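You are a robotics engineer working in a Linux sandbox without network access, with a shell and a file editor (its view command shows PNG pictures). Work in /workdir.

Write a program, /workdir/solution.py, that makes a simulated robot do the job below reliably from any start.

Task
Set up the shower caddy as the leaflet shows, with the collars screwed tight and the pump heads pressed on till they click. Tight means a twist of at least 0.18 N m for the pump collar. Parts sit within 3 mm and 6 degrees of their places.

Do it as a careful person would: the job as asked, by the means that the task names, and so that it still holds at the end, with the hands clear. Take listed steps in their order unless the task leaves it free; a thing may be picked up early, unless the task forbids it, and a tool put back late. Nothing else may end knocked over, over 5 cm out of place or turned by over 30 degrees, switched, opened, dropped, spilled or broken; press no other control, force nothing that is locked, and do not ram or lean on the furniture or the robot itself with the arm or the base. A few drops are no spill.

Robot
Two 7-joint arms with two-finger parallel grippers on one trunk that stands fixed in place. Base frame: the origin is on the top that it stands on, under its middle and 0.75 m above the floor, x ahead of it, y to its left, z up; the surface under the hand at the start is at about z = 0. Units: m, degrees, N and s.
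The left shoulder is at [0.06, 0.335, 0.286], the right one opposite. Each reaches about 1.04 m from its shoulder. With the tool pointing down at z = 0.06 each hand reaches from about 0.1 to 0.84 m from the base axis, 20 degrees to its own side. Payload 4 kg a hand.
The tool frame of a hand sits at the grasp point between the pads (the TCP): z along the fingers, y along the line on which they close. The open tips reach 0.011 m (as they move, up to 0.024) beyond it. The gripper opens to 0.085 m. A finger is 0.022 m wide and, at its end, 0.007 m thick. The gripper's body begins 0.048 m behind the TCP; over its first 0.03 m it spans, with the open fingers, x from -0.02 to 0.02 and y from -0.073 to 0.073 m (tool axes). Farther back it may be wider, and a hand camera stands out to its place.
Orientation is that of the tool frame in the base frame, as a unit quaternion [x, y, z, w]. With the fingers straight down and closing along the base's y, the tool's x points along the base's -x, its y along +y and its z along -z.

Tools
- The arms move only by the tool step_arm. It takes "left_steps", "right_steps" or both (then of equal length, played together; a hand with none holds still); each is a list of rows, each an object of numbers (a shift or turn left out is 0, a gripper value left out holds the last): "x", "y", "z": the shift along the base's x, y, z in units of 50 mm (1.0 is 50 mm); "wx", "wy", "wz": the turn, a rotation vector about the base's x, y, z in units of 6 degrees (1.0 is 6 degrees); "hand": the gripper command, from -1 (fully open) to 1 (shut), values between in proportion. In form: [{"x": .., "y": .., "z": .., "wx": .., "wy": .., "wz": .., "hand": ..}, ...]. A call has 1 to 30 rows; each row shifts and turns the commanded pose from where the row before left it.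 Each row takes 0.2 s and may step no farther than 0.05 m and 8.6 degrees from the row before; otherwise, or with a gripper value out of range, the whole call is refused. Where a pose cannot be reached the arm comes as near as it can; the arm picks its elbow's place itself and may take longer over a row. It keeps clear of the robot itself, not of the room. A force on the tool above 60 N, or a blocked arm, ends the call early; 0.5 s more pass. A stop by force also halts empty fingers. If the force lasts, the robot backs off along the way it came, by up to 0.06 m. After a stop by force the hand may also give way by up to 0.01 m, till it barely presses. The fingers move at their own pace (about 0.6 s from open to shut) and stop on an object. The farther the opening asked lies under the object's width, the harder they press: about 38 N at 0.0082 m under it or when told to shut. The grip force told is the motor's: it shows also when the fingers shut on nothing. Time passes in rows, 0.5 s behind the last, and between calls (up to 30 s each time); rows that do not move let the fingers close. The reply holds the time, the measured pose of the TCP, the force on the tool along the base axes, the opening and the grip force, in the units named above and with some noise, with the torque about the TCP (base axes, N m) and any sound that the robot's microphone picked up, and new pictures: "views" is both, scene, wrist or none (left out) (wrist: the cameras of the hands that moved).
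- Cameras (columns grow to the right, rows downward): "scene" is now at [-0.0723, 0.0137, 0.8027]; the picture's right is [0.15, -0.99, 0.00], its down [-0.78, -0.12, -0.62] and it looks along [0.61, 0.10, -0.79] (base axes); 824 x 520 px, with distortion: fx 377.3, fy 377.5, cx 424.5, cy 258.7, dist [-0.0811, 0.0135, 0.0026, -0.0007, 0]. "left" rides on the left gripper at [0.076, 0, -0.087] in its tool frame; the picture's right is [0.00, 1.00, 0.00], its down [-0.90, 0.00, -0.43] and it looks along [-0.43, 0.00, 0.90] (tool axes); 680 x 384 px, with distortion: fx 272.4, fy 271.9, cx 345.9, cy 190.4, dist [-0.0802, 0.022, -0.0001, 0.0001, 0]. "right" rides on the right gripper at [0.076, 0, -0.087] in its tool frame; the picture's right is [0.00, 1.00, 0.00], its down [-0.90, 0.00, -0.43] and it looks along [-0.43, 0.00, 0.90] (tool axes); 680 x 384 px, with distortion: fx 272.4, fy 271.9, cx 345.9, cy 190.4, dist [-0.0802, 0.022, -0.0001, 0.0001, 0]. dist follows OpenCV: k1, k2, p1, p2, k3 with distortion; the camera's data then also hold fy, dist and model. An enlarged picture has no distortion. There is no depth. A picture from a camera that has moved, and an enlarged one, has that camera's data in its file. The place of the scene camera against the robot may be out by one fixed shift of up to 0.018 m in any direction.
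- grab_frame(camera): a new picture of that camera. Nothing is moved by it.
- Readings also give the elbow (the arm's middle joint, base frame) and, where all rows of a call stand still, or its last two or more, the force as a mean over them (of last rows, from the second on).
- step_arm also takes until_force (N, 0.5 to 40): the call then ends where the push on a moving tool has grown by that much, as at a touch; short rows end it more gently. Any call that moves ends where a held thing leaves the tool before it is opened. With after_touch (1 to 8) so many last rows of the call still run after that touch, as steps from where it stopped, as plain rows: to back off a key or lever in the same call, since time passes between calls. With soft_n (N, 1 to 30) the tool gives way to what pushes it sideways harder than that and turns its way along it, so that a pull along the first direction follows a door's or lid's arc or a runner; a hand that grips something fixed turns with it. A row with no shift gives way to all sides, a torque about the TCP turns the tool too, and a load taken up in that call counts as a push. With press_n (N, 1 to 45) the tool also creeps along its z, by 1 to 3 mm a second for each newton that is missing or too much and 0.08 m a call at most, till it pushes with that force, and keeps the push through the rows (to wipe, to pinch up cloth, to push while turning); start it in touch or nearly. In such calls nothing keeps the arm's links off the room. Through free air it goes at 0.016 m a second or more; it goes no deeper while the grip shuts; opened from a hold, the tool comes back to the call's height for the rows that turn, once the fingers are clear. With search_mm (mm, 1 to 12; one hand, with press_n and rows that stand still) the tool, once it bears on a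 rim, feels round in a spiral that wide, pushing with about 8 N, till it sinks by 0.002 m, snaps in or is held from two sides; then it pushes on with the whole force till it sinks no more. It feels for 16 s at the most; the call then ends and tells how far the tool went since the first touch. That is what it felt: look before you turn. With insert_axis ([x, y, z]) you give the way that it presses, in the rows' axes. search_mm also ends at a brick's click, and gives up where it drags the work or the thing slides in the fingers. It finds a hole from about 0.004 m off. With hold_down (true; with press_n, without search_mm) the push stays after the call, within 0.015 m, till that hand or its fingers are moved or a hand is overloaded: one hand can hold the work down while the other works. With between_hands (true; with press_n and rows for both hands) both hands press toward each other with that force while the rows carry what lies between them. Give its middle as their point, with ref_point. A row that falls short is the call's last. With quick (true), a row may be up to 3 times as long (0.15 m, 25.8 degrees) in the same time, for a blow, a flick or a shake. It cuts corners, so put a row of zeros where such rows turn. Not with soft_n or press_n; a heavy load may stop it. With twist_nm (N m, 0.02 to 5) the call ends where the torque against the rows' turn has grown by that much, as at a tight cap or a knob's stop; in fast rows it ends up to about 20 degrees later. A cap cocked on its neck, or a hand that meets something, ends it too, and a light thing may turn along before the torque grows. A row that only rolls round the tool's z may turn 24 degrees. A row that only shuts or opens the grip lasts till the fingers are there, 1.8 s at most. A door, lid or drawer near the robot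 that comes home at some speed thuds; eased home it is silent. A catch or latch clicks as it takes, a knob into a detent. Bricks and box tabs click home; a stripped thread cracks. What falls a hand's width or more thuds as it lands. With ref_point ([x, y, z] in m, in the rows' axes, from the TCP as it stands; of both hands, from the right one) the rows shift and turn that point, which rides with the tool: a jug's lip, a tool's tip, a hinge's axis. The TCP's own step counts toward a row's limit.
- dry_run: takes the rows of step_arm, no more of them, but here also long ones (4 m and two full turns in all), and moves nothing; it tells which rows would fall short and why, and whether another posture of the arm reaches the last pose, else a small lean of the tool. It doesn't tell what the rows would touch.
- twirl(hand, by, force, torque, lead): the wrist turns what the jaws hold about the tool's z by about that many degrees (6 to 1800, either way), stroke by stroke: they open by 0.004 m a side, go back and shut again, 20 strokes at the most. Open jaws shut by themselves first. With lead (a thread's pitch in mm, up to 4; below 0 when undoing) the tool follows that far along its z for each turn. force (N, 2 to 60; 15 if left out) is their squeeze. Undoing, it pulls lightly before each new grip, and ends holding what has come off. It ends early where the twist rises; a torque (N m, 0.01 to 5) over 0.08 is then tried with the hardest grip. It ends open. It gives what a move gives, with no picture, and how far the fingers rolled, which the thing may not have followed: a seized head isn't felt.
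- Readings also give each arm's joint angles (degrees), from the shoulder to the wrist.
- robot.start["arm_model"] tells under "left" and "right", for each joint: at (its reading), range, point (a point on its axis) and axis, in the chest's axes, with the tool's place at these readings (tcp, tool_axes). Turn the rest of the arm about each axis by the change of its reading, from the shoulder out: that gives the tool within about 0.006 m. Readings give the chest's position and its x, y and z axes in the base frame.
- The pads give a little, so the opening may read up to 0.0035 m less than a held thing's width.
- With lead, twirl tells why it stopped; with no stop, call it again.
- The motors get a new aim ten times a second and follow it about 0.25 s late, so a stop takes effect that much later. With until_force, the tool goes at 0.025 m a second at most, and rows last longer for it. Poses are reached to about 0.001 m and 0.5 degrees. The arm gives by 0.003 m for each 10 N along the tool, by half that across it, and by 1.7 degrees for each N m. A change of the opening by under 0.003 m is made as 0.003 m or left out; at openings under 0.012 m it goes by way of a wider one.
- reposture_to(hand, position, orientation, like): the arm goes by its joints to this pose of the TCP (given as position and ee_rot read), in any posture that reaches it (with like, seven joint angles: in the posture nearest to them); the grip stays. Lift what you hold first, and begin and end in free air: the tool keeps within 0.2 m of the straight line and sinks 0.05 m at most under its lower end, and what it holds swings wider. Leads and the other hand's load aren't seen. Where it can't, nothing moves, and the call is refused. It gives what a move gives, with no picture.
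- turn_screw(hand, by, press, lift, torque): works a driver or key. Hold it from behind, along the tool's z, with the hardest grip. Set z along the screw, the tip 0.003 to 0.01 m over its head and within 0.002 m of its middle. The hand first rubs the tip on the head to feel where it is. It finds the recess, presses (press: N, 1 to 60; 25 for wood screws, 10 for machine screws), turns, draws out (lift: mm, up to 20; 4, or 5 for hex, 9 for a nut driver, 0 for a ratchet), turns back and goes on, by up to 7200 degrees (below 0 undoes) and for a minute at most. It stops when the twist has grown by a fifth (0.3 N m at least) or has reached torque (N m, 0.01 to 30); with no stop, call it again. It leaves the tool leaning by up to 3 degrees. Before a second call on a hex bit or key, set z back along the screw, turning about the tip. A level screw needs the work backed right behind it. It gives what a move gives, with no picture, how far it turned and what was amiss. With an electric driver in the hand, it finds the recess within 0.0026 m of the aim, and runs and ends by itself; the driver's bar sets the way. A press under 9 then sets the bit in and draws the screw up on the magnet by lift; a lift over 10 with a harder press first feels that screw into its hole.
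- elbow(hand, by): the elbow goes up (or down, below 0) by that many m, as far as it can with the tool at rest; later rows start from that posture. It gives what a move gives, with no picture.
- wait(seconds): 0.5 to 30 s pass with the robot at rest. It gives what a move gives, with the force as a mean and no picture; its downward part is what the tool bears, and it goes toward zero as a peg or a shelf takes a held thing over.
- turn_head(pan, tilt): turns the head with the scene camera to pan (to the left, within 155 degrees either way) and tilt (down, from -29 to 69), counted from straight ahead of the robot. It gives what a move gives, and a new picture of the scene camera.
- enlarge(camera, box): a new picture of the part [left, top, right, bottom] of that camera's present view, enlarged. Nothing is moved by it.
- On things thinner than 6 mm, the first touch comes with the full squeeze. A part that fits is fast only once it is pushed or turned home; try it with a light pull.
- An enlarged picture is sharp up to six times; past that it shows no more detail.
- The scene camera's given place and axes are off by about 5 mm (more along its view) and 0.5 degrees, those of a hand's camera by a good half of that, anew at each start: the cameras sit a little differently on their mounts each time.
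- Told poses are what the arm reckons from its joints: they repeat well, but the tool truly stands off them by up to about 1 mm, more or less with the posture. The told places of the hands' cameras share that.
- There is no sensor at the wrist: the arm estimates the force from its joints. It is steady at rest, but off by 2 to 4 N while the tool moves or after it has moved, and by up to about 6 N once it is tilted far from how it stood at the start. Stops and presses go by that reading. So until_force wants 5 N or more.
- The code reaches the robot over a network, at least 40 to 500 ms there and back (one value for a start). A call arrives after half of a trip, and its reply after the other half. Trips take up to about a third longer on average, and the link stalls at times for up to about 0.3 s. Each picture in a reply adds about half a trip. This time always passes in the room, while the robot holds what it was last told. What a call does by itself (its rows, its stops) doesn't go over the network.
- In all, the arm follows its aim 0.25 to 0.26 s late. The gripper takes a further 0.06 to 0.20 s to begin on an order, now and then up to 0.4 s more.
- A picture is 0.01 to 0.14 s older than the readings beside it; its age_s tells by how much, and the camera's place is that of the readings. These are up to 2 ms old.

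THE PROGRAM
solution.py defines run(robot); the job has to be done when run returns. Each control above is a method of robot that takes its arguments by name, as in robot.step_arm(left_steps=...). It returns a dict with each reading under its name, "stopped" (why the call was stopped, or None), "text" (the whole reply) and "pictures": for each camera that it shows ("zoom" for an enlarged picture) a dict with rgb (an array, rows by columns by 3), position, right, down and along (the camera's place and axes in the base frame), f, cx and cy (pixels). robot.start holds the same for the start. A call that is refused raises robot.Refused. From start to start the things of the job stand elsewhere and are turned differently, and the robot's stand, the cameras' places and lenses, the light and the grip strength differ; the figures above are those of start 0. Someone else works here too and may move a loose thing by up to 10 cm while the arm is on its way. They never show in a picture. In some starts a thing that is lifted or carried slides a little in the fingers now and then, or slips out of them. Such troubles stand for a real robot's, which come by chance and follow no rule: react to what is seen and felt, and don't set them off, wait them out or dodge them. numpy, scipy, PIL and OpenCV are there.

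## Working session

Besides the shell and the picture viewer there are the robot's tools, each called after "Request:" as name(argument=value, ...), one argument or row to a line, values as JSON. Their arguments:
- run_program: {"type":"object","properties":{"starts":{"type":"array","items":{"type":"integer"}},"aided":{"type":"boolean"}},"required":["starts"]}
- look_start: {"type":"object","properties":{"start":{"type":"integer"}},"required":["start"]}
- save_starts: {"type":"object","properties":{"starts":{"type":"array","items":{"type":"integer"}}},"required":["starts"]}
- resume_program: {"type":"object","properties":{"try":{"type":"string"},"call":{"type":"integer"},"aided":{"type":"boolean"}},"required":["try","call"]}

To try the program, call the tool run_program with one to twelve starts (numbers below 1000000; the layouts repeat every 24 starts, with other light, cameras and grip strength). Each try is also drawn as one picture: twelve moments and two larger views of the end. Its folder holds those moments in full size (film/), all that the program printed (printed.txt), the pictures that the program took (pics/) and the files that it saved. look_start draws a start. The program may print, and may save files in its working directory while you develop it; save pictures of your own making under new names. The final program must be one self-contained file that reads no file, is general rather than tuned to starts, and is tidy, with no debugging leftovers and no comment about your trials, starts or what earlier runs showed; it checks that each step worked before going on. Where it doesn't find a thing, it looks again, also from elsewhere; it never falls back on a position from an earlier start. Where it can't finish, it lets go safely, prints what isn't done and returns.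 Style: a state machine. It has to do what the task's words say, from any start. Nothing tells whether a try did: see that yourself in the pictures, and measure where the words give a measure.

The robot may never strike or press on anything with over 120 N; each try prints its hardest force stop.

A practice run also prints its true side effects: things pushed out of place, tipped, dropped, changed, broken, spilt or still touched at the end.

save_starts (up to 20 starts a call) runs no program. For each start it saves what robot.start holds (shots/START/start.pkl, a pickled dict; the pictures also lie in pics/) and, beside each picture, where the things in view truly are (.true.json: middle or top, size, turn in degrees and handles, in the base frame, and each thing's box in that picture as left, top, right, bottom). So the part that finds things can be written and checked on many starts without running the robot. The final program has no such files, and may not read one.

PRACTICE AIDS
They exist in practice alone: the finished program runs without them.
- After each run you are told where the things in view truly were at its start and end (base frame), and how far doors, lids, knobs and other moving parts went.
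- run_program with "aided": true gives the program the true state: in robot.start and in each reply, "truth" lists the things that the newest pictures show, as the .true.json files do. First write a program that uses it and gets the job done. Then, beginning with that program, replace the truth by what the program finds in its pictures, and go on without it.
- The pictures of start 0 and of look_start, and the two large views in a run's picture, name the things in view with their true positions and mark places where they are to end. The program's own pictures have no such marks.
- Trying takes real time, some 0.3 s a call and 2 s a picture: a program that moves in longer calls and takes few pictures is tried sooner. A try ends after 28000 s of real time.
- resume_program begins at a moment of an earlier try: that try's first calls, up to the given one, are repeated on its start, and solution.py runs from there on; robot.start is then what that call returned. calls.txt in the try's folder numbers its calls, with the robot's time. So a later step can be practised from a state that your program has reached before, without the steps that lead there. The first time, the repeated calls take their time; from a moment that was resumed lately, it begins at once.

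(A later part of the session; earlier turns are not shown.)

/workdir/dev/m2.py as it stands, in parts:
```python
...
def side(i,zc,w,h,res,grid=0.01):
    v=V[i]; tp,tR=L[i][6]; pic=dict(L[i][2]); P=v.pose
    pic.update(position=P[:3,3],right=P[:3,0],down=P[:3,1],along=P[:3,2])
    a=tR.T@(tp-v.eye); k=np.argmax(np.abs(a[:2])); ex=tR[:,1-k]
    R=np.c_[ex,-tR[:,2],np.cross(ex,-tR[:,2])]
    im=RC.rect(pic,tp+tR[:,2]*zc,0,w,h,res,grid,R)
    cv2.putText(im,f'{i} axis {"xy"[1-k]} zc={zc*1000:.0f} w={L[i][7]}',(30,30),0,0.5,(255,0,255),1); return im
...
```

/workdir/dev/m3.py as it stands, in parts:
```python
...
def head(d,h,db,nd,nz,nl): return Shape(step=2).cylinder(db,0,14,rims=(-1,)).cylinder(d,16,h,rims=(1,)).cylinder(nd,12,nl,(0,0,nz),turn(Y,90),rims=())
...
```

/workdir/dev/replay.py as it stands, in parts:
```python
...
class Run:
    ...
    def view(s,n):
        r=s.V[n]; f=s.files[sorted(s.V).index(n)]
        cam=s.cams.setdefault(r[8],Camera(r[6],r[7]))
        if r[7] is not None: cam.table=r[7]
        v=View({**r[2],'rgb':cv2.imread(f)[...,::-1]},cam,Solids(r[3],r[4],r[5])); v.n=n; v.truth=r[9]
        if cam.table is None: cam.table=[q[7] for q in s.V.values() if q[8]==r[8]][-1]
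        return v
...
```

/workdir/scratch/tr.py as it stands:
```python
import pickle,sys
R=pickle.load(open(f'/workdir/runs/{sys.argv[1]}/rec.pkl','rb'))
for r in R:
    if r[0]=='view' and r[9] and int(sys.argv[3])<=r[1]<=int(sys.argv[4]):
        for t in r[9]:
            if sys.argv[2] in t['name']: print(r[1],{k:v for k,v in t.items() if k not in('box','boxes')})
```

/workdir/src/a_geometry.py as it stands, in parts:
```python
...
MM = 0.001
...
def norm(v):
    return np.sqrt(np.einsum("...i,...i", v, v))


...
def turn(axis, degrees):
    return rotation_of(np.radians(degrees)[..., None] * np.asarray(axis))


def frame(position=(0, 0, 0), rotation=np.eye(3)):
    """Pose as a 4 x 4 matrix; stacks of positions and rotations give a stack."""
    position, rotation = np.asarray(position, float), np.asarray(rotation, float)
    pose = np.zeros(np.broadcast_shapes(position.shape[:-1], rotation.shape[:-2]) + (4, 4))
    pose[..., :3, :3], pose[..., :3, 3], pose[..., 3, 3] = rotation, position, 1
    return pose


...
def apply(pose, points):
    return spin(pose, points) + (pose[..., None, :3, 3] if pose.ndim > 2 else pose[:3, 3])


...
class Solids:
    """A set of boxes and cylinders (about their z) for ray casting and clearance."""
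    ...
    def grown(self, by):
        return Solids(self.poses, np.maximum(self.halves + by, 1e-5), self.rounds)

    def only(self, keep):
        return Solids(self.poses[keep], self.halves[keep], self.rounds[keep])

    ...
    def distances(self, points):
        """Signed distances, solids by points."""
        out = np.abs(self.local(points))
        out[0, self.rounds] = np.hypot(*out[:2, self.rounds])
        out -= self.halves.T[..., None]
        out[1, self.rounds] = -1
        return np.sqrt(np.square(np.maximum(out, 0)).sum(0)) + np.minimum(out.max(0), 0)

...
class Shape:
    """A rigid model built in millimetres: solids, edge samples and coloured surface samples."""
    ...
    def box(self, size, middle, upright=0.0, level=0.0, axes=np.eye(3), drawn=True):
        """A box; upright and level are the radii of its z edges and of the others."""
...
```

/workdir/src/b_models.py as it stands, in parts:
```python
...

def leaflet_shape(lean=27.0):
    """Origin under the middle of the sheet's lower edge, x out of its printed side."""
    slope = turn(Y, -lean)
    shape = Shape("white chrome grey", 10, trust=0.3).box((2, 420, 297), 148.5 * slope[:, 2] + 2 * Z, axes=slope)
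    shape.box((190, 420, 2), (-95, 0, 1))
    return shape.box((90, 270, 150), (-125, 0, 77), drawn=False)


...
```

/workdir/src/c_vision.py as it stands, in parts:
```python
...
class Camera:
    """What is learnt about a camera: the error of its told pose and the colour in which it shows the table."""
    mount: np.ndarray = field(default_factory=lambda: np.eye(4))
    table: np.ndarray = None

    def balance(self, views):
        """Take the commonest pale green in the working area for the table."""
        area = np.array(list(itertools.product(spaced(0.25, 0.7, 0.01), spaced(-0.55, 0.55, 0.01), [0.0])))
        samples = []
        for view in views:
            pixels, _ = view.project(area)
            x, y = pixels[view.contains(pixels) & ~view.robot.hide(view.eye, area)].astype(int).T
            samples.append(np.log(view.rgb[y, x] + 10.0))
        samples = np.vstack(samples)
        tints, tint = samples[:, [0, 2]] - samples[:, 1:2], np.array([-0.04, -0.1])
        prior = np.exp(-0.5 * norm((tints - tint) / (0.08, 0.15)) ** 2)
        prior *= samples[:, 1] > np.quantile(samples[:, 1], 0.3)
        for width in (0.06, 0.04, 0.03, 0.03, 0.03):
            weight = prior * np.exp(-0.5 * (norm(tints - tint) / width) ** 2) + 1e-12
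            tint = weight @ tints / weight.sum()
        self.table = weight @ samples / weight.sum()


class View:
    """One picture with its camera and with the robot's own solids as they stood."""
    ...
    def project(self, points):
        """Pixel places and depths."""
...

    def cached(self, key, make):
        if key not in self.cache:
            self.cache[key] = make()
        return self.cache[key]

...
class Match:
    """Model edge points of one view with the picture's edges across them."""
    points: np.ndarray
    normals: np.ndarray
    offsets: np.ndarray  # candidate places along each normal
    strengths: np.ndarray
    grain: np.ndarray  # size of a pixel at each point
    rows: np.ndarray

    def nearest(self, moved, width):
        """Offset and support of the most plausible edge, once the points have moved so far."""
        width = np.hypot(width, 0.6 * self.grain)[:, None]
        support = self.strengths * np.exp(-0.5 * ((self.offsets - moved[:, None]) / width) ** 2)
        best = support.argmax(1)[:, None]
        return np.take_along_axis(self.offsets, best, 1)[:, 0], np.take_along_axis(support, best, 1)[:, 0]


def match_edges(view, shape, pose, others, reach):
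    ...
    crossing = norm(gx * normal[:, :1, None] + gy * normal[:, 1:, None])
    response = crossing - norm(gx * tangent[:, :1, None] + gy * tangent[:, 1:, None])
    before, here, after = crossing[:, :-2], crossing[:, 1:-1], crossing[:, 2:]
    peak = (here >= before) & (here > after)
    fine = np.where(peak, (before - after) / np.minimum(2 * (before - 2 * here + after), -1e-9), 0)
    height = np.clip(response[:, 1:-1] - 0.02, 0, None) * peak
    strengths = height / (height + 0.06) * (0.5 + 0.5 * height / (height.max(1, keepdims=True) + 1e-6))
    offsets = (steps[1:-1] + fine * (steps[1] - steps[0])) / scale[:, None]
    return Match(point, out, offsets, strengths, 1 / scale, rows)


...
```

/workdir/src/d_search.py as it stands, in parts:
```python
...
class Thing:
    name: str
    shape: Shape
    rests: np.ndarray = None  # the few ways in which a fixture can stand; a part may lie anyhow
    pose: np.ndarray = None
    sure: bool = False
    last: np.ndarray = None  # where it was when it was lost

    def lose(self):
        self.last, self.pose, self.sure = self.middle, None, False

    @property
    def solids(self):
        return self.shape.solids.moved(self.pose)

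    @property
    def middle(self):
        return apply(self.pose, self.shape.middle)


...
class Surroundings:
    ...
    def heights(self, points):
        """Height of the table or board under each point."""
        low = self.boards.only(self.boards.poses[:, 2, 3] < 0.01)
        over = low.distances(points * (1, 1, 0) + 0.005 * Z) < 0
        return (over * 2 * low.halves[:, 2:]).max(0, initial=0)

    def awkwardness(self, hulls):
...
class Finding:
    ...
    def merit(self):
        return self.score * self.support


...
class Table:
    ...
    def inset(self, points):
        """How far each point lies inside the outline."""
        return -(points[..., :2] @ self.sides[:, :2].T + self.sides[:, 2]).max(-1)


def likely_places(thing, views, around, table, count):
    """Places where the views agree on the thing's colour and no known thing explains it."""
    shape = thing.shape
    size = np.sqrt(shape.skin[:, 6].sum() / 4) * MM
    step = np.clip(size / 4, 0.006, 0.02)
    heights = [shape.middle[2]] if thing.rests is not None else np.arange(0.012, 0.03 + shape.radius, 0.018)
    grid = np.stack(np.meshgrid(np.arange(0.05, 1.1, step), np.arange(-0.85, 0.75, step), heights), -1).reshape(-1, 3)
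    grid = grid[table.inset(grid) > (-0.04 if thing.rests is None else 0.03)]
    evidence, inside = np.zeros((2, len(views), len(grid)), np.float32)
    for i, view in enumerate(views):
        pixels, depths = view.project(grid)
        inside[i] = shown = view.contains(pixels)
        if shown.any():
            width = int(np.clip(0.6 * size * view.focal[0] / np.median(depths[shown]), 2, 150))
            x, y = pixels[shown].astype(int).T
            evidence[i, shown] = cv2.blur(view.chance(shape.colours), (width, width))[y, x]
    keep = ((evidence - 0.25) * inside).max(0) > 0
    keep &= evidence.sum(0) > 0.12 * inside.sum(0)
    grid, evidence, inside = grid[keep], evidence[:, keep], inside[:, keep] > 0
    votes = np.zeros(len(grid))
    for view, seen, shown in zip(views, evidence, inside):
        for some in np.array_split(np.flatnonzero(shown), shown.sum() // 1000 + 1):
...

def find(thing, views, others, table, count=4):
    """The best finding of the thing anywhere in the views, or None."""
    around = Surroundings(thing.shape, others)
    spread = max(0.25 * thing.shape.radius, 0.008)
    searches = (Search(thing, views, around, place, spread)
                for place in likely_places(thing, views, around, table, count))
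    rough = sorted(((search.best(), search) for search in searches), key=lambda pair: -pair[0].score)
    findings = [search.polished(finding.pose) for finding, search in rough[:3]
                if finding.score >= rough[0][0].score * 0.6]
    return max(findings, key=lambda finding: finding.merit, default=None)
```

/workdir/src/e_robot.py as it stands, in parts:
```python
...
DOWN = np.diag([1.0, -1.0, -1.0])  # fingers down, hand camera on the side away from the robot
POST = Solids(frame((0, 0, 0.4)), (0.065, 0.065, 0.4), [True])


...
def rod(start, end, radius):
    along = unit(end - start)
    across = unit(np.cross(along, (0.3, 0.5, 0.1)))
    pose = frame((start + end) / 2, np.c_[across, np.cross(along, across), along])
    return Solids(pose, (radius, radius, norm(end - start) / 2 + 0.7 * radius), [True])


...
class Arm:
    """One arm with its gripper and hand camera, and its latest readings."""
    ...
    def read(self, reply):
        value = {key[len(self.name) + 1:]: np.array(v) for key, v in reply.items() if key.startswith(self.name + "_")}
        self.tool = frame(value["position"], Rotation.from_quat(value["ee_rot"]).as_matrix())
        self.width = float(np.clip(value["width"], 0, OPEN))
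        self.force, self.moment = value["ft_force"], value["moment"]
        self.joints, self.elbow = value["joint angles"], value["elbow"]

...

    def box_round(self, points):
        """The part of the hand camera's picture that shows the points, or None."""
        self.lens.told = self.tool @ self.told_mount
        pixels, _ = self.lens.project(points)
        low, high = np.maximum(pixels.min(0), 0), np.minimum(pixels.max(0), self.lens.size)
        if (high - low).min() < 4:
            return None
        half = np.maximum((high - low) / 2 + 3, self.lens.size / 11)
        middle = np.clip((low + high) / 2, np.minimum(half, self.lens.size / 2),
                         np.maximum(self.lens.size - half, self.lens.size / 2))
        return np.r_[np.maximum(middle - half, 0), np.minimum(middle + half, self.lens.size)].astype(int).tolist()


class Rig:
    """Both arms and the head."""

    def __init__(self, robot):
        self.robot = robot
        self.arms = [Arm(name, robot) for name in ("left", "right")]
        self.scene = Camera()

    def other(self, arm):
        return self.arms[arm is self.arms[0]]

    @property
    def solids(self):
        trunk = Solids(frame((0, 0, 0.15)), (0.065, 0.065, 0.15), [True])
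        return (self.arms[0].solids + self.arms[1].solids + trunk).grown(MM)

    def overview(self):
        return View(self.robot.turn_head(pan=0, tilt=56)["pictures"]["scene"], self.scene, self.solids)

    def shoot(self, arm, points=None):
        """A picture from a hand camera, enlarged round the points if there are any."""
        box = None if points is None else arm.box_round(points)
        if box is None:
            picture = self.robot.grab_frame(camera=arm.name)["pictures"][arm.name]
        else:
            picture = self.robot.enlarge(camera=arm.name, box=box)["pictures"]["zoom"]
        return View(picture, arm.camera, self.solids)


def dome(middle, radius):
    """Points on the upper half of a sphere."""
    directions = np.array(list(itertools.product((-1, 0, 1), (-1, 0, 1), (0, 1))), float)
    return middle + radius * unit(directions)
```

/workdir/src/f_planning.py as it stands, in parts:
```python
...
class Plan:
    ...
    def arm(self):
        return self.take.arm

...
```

View /workdir/scratch/o.png

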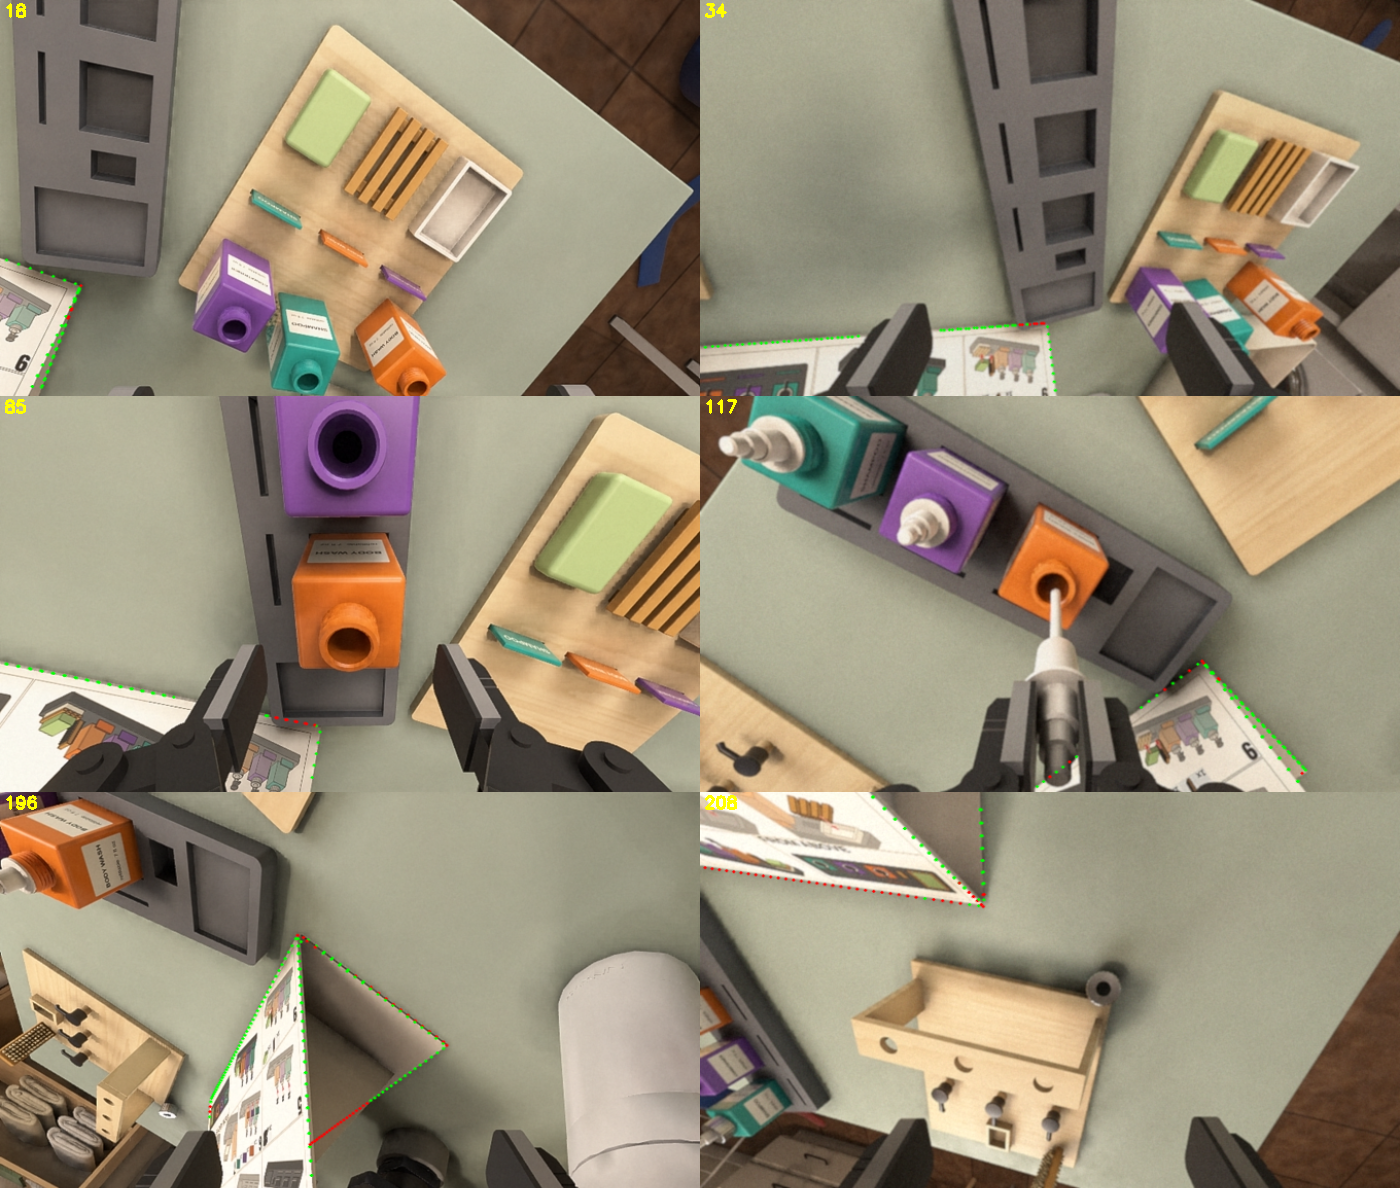

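```bash
cd /workdir && grep -E "note|look" runs/016_start0/log.txt | sed -n '14,52p' | cut -c1-170; python3 scratch/tr.py 016_start0 bottle 0 100 | awk '{print $1,$6,$7,$8,$14,$16}' | awk '{k=$2$3$4; if(!(k in s)){s[k]=1; print}}'
```

```text
[38 102s]   look [0.53, -0.04, 0.02] #38 eye [0.5, 0.14, 0.28] 9s
[38 102s]   note teal bottle [706.2, -312.4, 10.9] y-139.1 t0.0 p0.65 c0.64 s2.71 TRUE[-0.2, 0.4, 0.9] t0
[38 102s]   note purple bottle [611.1, -277.1, 10.9] y51.2 t0.0 p0.60 c0.60 s2.81 TRUE[0.9, 1.1, 0.9] t0
[38 102s]   note orange bottle [760.8, -450.8, 23.9] y45.3 t90.0 p0.77 c0.56 s2.01 TRUE[-0.7, 1.4, 1.1] t90
[38 102s]   note dish [911.4, -275.1, 10.1] y-101.8 t13.1 p0.71 c0.56 s3.13 TRUE[-0.2, -0.2, 1.2] t13
[38 102s]   note grid [802.5, -208.5, 11.7] y-45.0 t0.0 p0.61 c0.69 s3.26 TRUE[0.5, -0.5, 0.8] t0
[38 102s]   note brush [362.8, 256.4, 9.4] y131.6 t0.0 p0.63 c0.52 s2.17 TRUE[0.2, 0.6, 0.6] t0
[38 102s]   note soap [749.6, -155.6, 10.5] y-44.8 t0.0 p0.56 c0.81 s4.40 TRUE[0.4, -0.4, 1.5] t0
[38 102s]   note collar [315.6, 114.0, 10.0] y60.9 t0.0 p0.59 c0.83 s3.15 TRUE[0.4, -0.0, -0.3] t0
[38 102s]   note collar [211.4, 226.2, 10.0] y40.6 t0.0 p0.65 c0.57 s2.53 TRUE[0.6, -0.2, -0.3] t0
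[38 102s]   note collar [145.7, 118.2, 0.0] y1.1 t0.0 p0.65 c0.92 s1.97
[40 111s]   look [0.45, -0.01, 0.03] #40 eye [0.47, 0.1, 0.2] 10s
[42 114s]   look [0.62, -0.08, 0.03] #42 eye [0.61, -0.0, 0.22] 3s
[45 122s]   look [0.45, -0.01, 0.03] #45 eye [0.54, -0.08, 0.2] 9s
[47 125s]   look [0.62, -0.08, 0.03] #47 eye [0.64, -0.18, 0.2] 4s
[76 195s]   look [0.8, -0.49, 0.02] #76 eye [0.77, -0.54, 0.3] 3s
[78 198s]   look [0.8, -0.49, 0.02] #78 eye [0.77, -0.34, 0.26] 4s
[78 198s]   note orange bottle [837.2, -450.3, 13.1] y175.9 t19.5 p0.06 c-0.48 s-0.35
[81 205s]   look [0.27, 0.19, 0.02] #81 eye [0.44, 0.25, 0.36] 6s
[81 205s]   note orange bottle [846.5, -412.5, 23.9] y48.2 t90.0 p0.82 c0.50 s1.37 TRUE[-0.5, 1.0, 1.1] t90
[84 212s]   look [0.89, -0.45, 0.02] #84 eye [0.87, -0.35, 0.29] 7s
[86 216s]   look [0.89, -0.45, 0.02] #86 eye [0.7, -0.38, 0.22] 5s
[86 216s]   note orange bottle [846.4, -412.3, 23.9] y-131.9 t90.0 p0.72 c0.46 s2.33 TRUE[-0.3, 0.9, 1.1] t90
[172 513s]   look [0.41, 0.03, 0.11] #172 eye [0.46, 0.01, 0.35] 5s
[174 516s]   look [0.41, 0.03, 0.11] #174 eye [0.39, -0.14, 0.28] 4s
[174 516s]   note collar [411.9, 27.6, -0.0] y-74.7 t0.0 p0.00 c0.00 s0.12
5 [0.706, -0.312, 0.068], 131.0, 0,
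5 [0.612, -0.276, 0.068], -129.0, 0,
5 [0.8, -0.489, 0.025], -45.0, 90,
54 [0.415, 0.03, 0.095], 157.0, 0,
59 [0.416, 0.028, 0.064], 157.0, 0,
66 [0.484, -0.001, 0.095], -113.0, 1,
71 [0.484, -0.002, 0.064], -113.0, 0,
76 [0.888, -0.449, 0.025], -42.0, 90,
95 [0.497, 0.184, 0.212], -41.0, 88,
```

```bash
cd /workdir && sed -n '/^\[71 /,/^\[112 /p' runs/016_start0/log.txt | cut -c1-230; sed -n 72,78p runs/016_start0/calls.txt | cut -c1-200
```

```text
[71 179s]   sight purple bottle #71 d[0.1, -0.1, 0.5] r[-0.3, -0.4, 0.1] p0.72 c0.74 e0.61 s0.98 TRUE[0.2, -0.1, -0.7] t0
[71 179s] STATE drag
[73 191s]   feel met=False tool [794.0, -488.0, 68.0] y-20.2 t160.2 part  F[-0.4, -0.1, 2.1]
[76 195s]   look [0.8, -0.49, 0.02] #76 eye [0.77, -0.54, 0.3] 3s
[78 198s]   look [0.8, -0.49, 0.02] #78 eye [0.77, -0.34, 0.26] 4s
[78 198s]   note orange bottle [837.2, -450.3, 13.1] y175.9 t19.5 p0.06 c-0.48 s-0.35
[81 205s]   look [0.27, 0.19, 0.02] #81 eye [0.44, 0.25, 0.36] 6s
[81 205s]   note orange bottle [846.5, -412.5, 23.9] y48.2 t90.0 p0.82 c0.50 s1.37 TRUE[-0.5, 1.0, 1.1] t90
[84 212s]   look [0.89, -0.45, 0.02] #84 eye [0.87, -0.35, 0.29] 7s
[86 216s]   look [0.89, -0.45, 0.02] #86 eye [0.7, -0.38, 0.22] 5s
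[86 216s]   note orange bottle [846.4, -412.3, 23.9] y-131.9 t90.0 p0.72 c0.46 s2.33 TRUE[-0.3, 0.9, 1.1] t90
[86 216s] == orange bottle right cost 3.7 lean 120 w 50 open 0.066/0.062 THEN left cost 3.7 lean 13 w 25 open 0.037/0.041 from [846.4, -412.3, 23.9] y-131.9 t90.0 cpu 5s real 268s
[87 226s]     elbow right {'by': 0.09870623832916842}  F [1.7, -0.4, 1.2] w 0.0851
[89 230s]   sight orange bottle #89 d[0.7, 0.5, 0.3] r[-0.2, -0.2, -0.1] p0.85 c0.69 e0.64 s0.74 TRUE[-0.9, 0.5, 0.5] t90
[90 234s]   feel met=False tool [869.2, -432.4, 48.1] y-41.9 t149.6 part  F[0.4, -0.7, 0.7]
[91 236s]   grip 0 w=0.05
[94 250s] STATE offer
[95 250s]   held orange bottle #95 firm p0.31 loose p0.85 [0.7, -0.6, 11.9] [-0.3, -1.0, -0.3] -> d[0.7, -0.6, 11.9] r[-0.3, -1.0, -0.3] s0.64 TRUE[-0.2, -0.5, -0.2] t88
[97 256s]   sight orange bottle #97 d[-0.9, -0.1, -0.2] r[0.2, 0.5, -0.5] p0.74 c0.52 e0.64 s0.81 TRUE[0.3, -0.5, -0.4] t88
[98 260s]   feel met=False tool [477.7, 248.0, 215.0] y-179.3 t97.1 part  F[0.7, 1.8, 3.3]
[99 262s]   grip 0 w=0.0255
[100 263s]   grip 0.062 w=0.0619
[102 267s]     elbow right {'by': 0.07800534543794968} right hand out of reach, approached as far as the arm can: row 1 F [-1.2, 1.3, 2.0] w 0.0619
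[103 271s] REFUSED reposture_to it found no way there; nothing moved
[103 271s] STATE recover
[104 273s]   grip 0 w=0.0255
[104 273s] == orange bottle left cost 0.0 lean 13 w 26 open 0.037/0.041 from [511.7, 130.4, 209.7] y15.5 t87.4 cpu 0s real 350s
[107 282s]   held orange bottle #107 firm p0.76 loose p0.76 [-0.0, -0.1, -0.4] [0.1, -0.1, 0.1] -> d[-0.0, -0.0, -0.2] r[0.1, -0.0, 0.1] s0.72 TRUE[-0.5, 0.1, -0.6] t0
[107 282s]   sight caddy #107 d[0.0, 0.6, -0.3] r[0.0, 0.0, 0.1] p0.83 c0.45 e0.56 s0.63 TRUE[-0.1, -0.1, -0.9] t0
[108 284s]   feel met=False tool [555.1, -32.1, 157.0] y-45.0 t166.8 part [554.3, -31.2, 34.3] y157.0 t0.2 F[0.8, -1.5, 1.8]
[109 287s]   feel met=False tool [554.3, -32.2, 130.2] y-44.5 t166.9 part [553.5, -31.2, 7.5] y157.5 t0.2 F[-0.4, 0.5, 6.2]
[110 289s]   grip 0.041 w=0.0416
[112 290s]   sight orange bottle #112 d[0.3, -1.6, 0.0] r[-0.8, 0.0, 0.3] p0.71 c0.42 e0.56 s0.78 TRUE[-0.5, 0.5, -0.3] t0
72 188.2 s step_arm
73 191.1 s step_arm
74 192.9 s step_arm
75 194.9 s step_arm
76 195.1 s enlarge
77 198.2 s step_arm
78 198.5 s enlarge
```

```bash
cd /workdir && cp -r src scratch/src_016 && python3 - <<'E'
import re
def sub(path, old, new, count=1):
    s=open(path).read(); assert s.count(old)>=1, (path, old[:60]); assert count!=1 or s.count(old)==1,(path,'multi',old[:60]); open(path,'w').write(s.replace(old,new))
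b='src/b_models.py'
sub(b,'''def leaflet_shape(lean=27.0):
    """Origin under the middle of the sheet's lower edge, x out of its printed side."""
    slope = turn(Y, -lean)
    shape = Shape("white chrome grey", 10, trust=0.3).box((2, 420, 297), 148.5 * slope[:, 2] + 2 * Z, axes=slope)
    shape.box((190, 420, 2), (-95, 0, 1))
    return shape.box((90, 270, 150), (-125, 0, 77), drawn=False)
''','''def leaflet_shape():
    """Origin under the middle of the sheet's lower edge, x out of its printed side."""
    slope = turn(Y, -30)
    shape = Shape("white chrome grey", 10, trust=0.3).box((2, 420, 296), slope @ (-1, 0, 148) + 4 * Z, axes=slope)
    shape.box((188, 420, 2.5), (-99, 0, 1.25))
    return shape.box((90, 280, 150), (-140, 0, 77), drawn=False)
''')
c='src/c_vision.py'
sub(c,'''    table: np.ndarray = None

    def balance''','''    table: np.ndarray = None
    slop: float = 0.0  # how far its pictures may disagree with where the hands reckon they are

    def balance''')
sub(c,'''    def cached(self, key, make):''','''    def box_round(self, points):
        """The part of the picture that shows the points, no smaller than is sharp when enlarged; else the whole."""
        pixels, _ = self.project(points)
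        low, high = np.maximum(pixels.min(0), 0), np.minimum(pixels.max(0), self.size)
        if (high - low).min() < 4:
            low, high = 0, self.size
        half = np.clip((high - low) / 2 + 3, self.size / 11, self.size / 2)
        middle = np.clip((low + high) / 2, half, self.size - half)
        return np.r_[middle - half, middle + half].astype(int).tolist()

    def cached(self, key, make):''')
sub(c,"return Match(point, out, offsets, strengths, 1 / scale, rows)","return Match(point, out, offsets, strengths, np.hypot(1 / scale, view.camera.slop), rows)")
sub(c,"    grain: np.ndarray  # size of a pixel at each point","    grain: np.ndarray  # how coarse the picture is at each point")
d='src/d_search.py'
sub(d,'''    last: np.ndarray = None  # where it was when it was lost

    def lose(self):
        self.last, self.pose, self.sure = self.middle, None, False
''','''    last: np.ndarray = None  # its pose when it was lost

    def lose(self):
        self.last, self.pose, self.sure = self.pose, None, False
''')
sub(d,'''        """Height of the table or board under each point."""
        low = self.boards.only(self.boards.poses[:, 2, 3] < 0.01)
        over = low.distances(points * (1, 1, 0) + 0.005 * Z) < 0
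        return (over * 2 * low.halves[:, 2:]).max(0, initial=0)
''','''        """Height of the table, or of the level thing, under each point."""
        level = self.solids.only(self.solids.poses[:, 2, 2] > 0.999)
        tops = level.poses[:, 2, 3:] + level.halves[:, 2:]
        over = (level.grown(Z).distances(points) < 0) & (tops < points[:, 2] + 0.01)
        return (over * tops).max(0, initial=0)
''')
sub(d,"        return self.score * self.support\n","        return max(self.score, 0.2) * self.support\n")
sub(d,'''def likely_places(thing, views, around, table, count):''','''def likely_places(thing, views, around, table, count, rejected):''')
sub(d,'''    grid = grid[table.inset(grid) > (-0.04 if thing.rests is None else 0.03)]
''','''    grid = grid[table.inset(grid) > (-0.04 if thing.rests is None else 0.03)]
    if thing.rests is None:
        tops = np.concatenate([around.heights(some + Z) for some in np.array_split(grid, len(grid) // 4000 + 1)])
        grid = np.vstack([grid, (grid + tops[:, None] * Z)[tops > 0.015]])
    for place in rejected:
        grid = grid[norm(grid - place) > 0.025]
''')
sub(d,'''def find(thing, views, others, table, count=4):
    """The best finding of the thing anywhere in the views, or None."""''','''def find(thing, views, others, table, count, rejected=()):
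    """The best finding of the thing anywhere in the views but at the rejected places, or None."""''')
sub(d,"for place in likely_places(thing, views, around, table, count))","for place in likely_places(thing, views, around, table, count, rejected))")
sub(d,'''    return max(findings, key=lambda finding: finding.merit, default=None)''','''    return max((finding for finding in findings
                if all(norm(apply(finding.pose, thing.shape.middle) - place) > 0.015 for place in rejected)),
               key=lambda finding: finding.merit, default=None)''')
e='src/e_robot.py'
sub(e,'''POST = Solids(frame((0, 0, 0.4)), (0.065, 0.065, 0.4), [True])
''','')
s=open(e).read(); i=s.index("    def box_round(self, points):"); j=s.index("def dome(")
s=s[:i].rstrip()+'''


class Rig:
    """Both arms and the head."""

    def __init__(self, robot):
        self.robot = robot
        self.arms = [Arm(name, robot) for name in ("left", "right")]
        self.scene, self.lens = Camera(slop=0.8 * MM), None
        self.feet = sum((rod(arm.kinematics.shoulder * (1, 1, 0), arm.kinematics.shoulder, 0.065) for arm in self.arms),
                        rod(np.zeros(3), 0.25 * Z, 0.065))
        self.body = self.feet + rod(np.zeros(3), 0.75 * Z, 0.065)

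    def other(self, arm):
        return self.arms[arm is self.arms[0]]

    @property
    def solids(self):
        return (self.arms[0].solids + self.arms[1].solids + self.feet).grown(MM)

    def overview(self):
        self.lens = View(self.robot.turn_head(pan=0, tilt=56)["pictures"]["scene"], self.scene, self.solids)
        return self.lens

    def enlarged(self, name, lens, points):
        picture = self.robot.enlarge(camera=name, box=lens.box_round(points))["pictures"]["zoom"]
        return View(picture, lens.camera, self.solids)

    def glance(self, points):
        """The scene camera's picture of some points."""
        return self.enlarged("scene", self.lens, points)

    def shoot(self, arm, points):
        """A hand camera's picture of some points."""
        arm.lens.told = arm.tool @ arm.told_mount
        return self.enlarged(arm.name, arm.lens, points)

    def stereo(self, arm, points):
        return [self.shoot(arm, points), self.glance(points)]


'''+s[j:]
open(e,'w').write(s)
E
grep -n "POST" src/*.py dev/*.py | cut -c1-140
```

```text
src/g_world.py:32:        return solids_of(self.others(*without)) + self.unknown + POST
src/g_world.py:69:        hiders = solids_of(self.others(*ignore)) + POST
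src/g_world.py:175:        solids = solids_of(self.others()) + POST
dev/t4.py:17:    S=solids_of(o for o in TH if o is not t)+POST; k=K[t.name]; n=t.name; t0=time.time()
dev/t5.py:4:    sp=Space(arm,solids_of(o for o in TH if o is not t)+POST); st=Stations(sp,kind,poses,rise)
dev/t5.py:27:        t=[t for t in TH if t.name==n and t not in done][0]; S=solids_of(o for o in TH if o is not t)+POST; best=None
```

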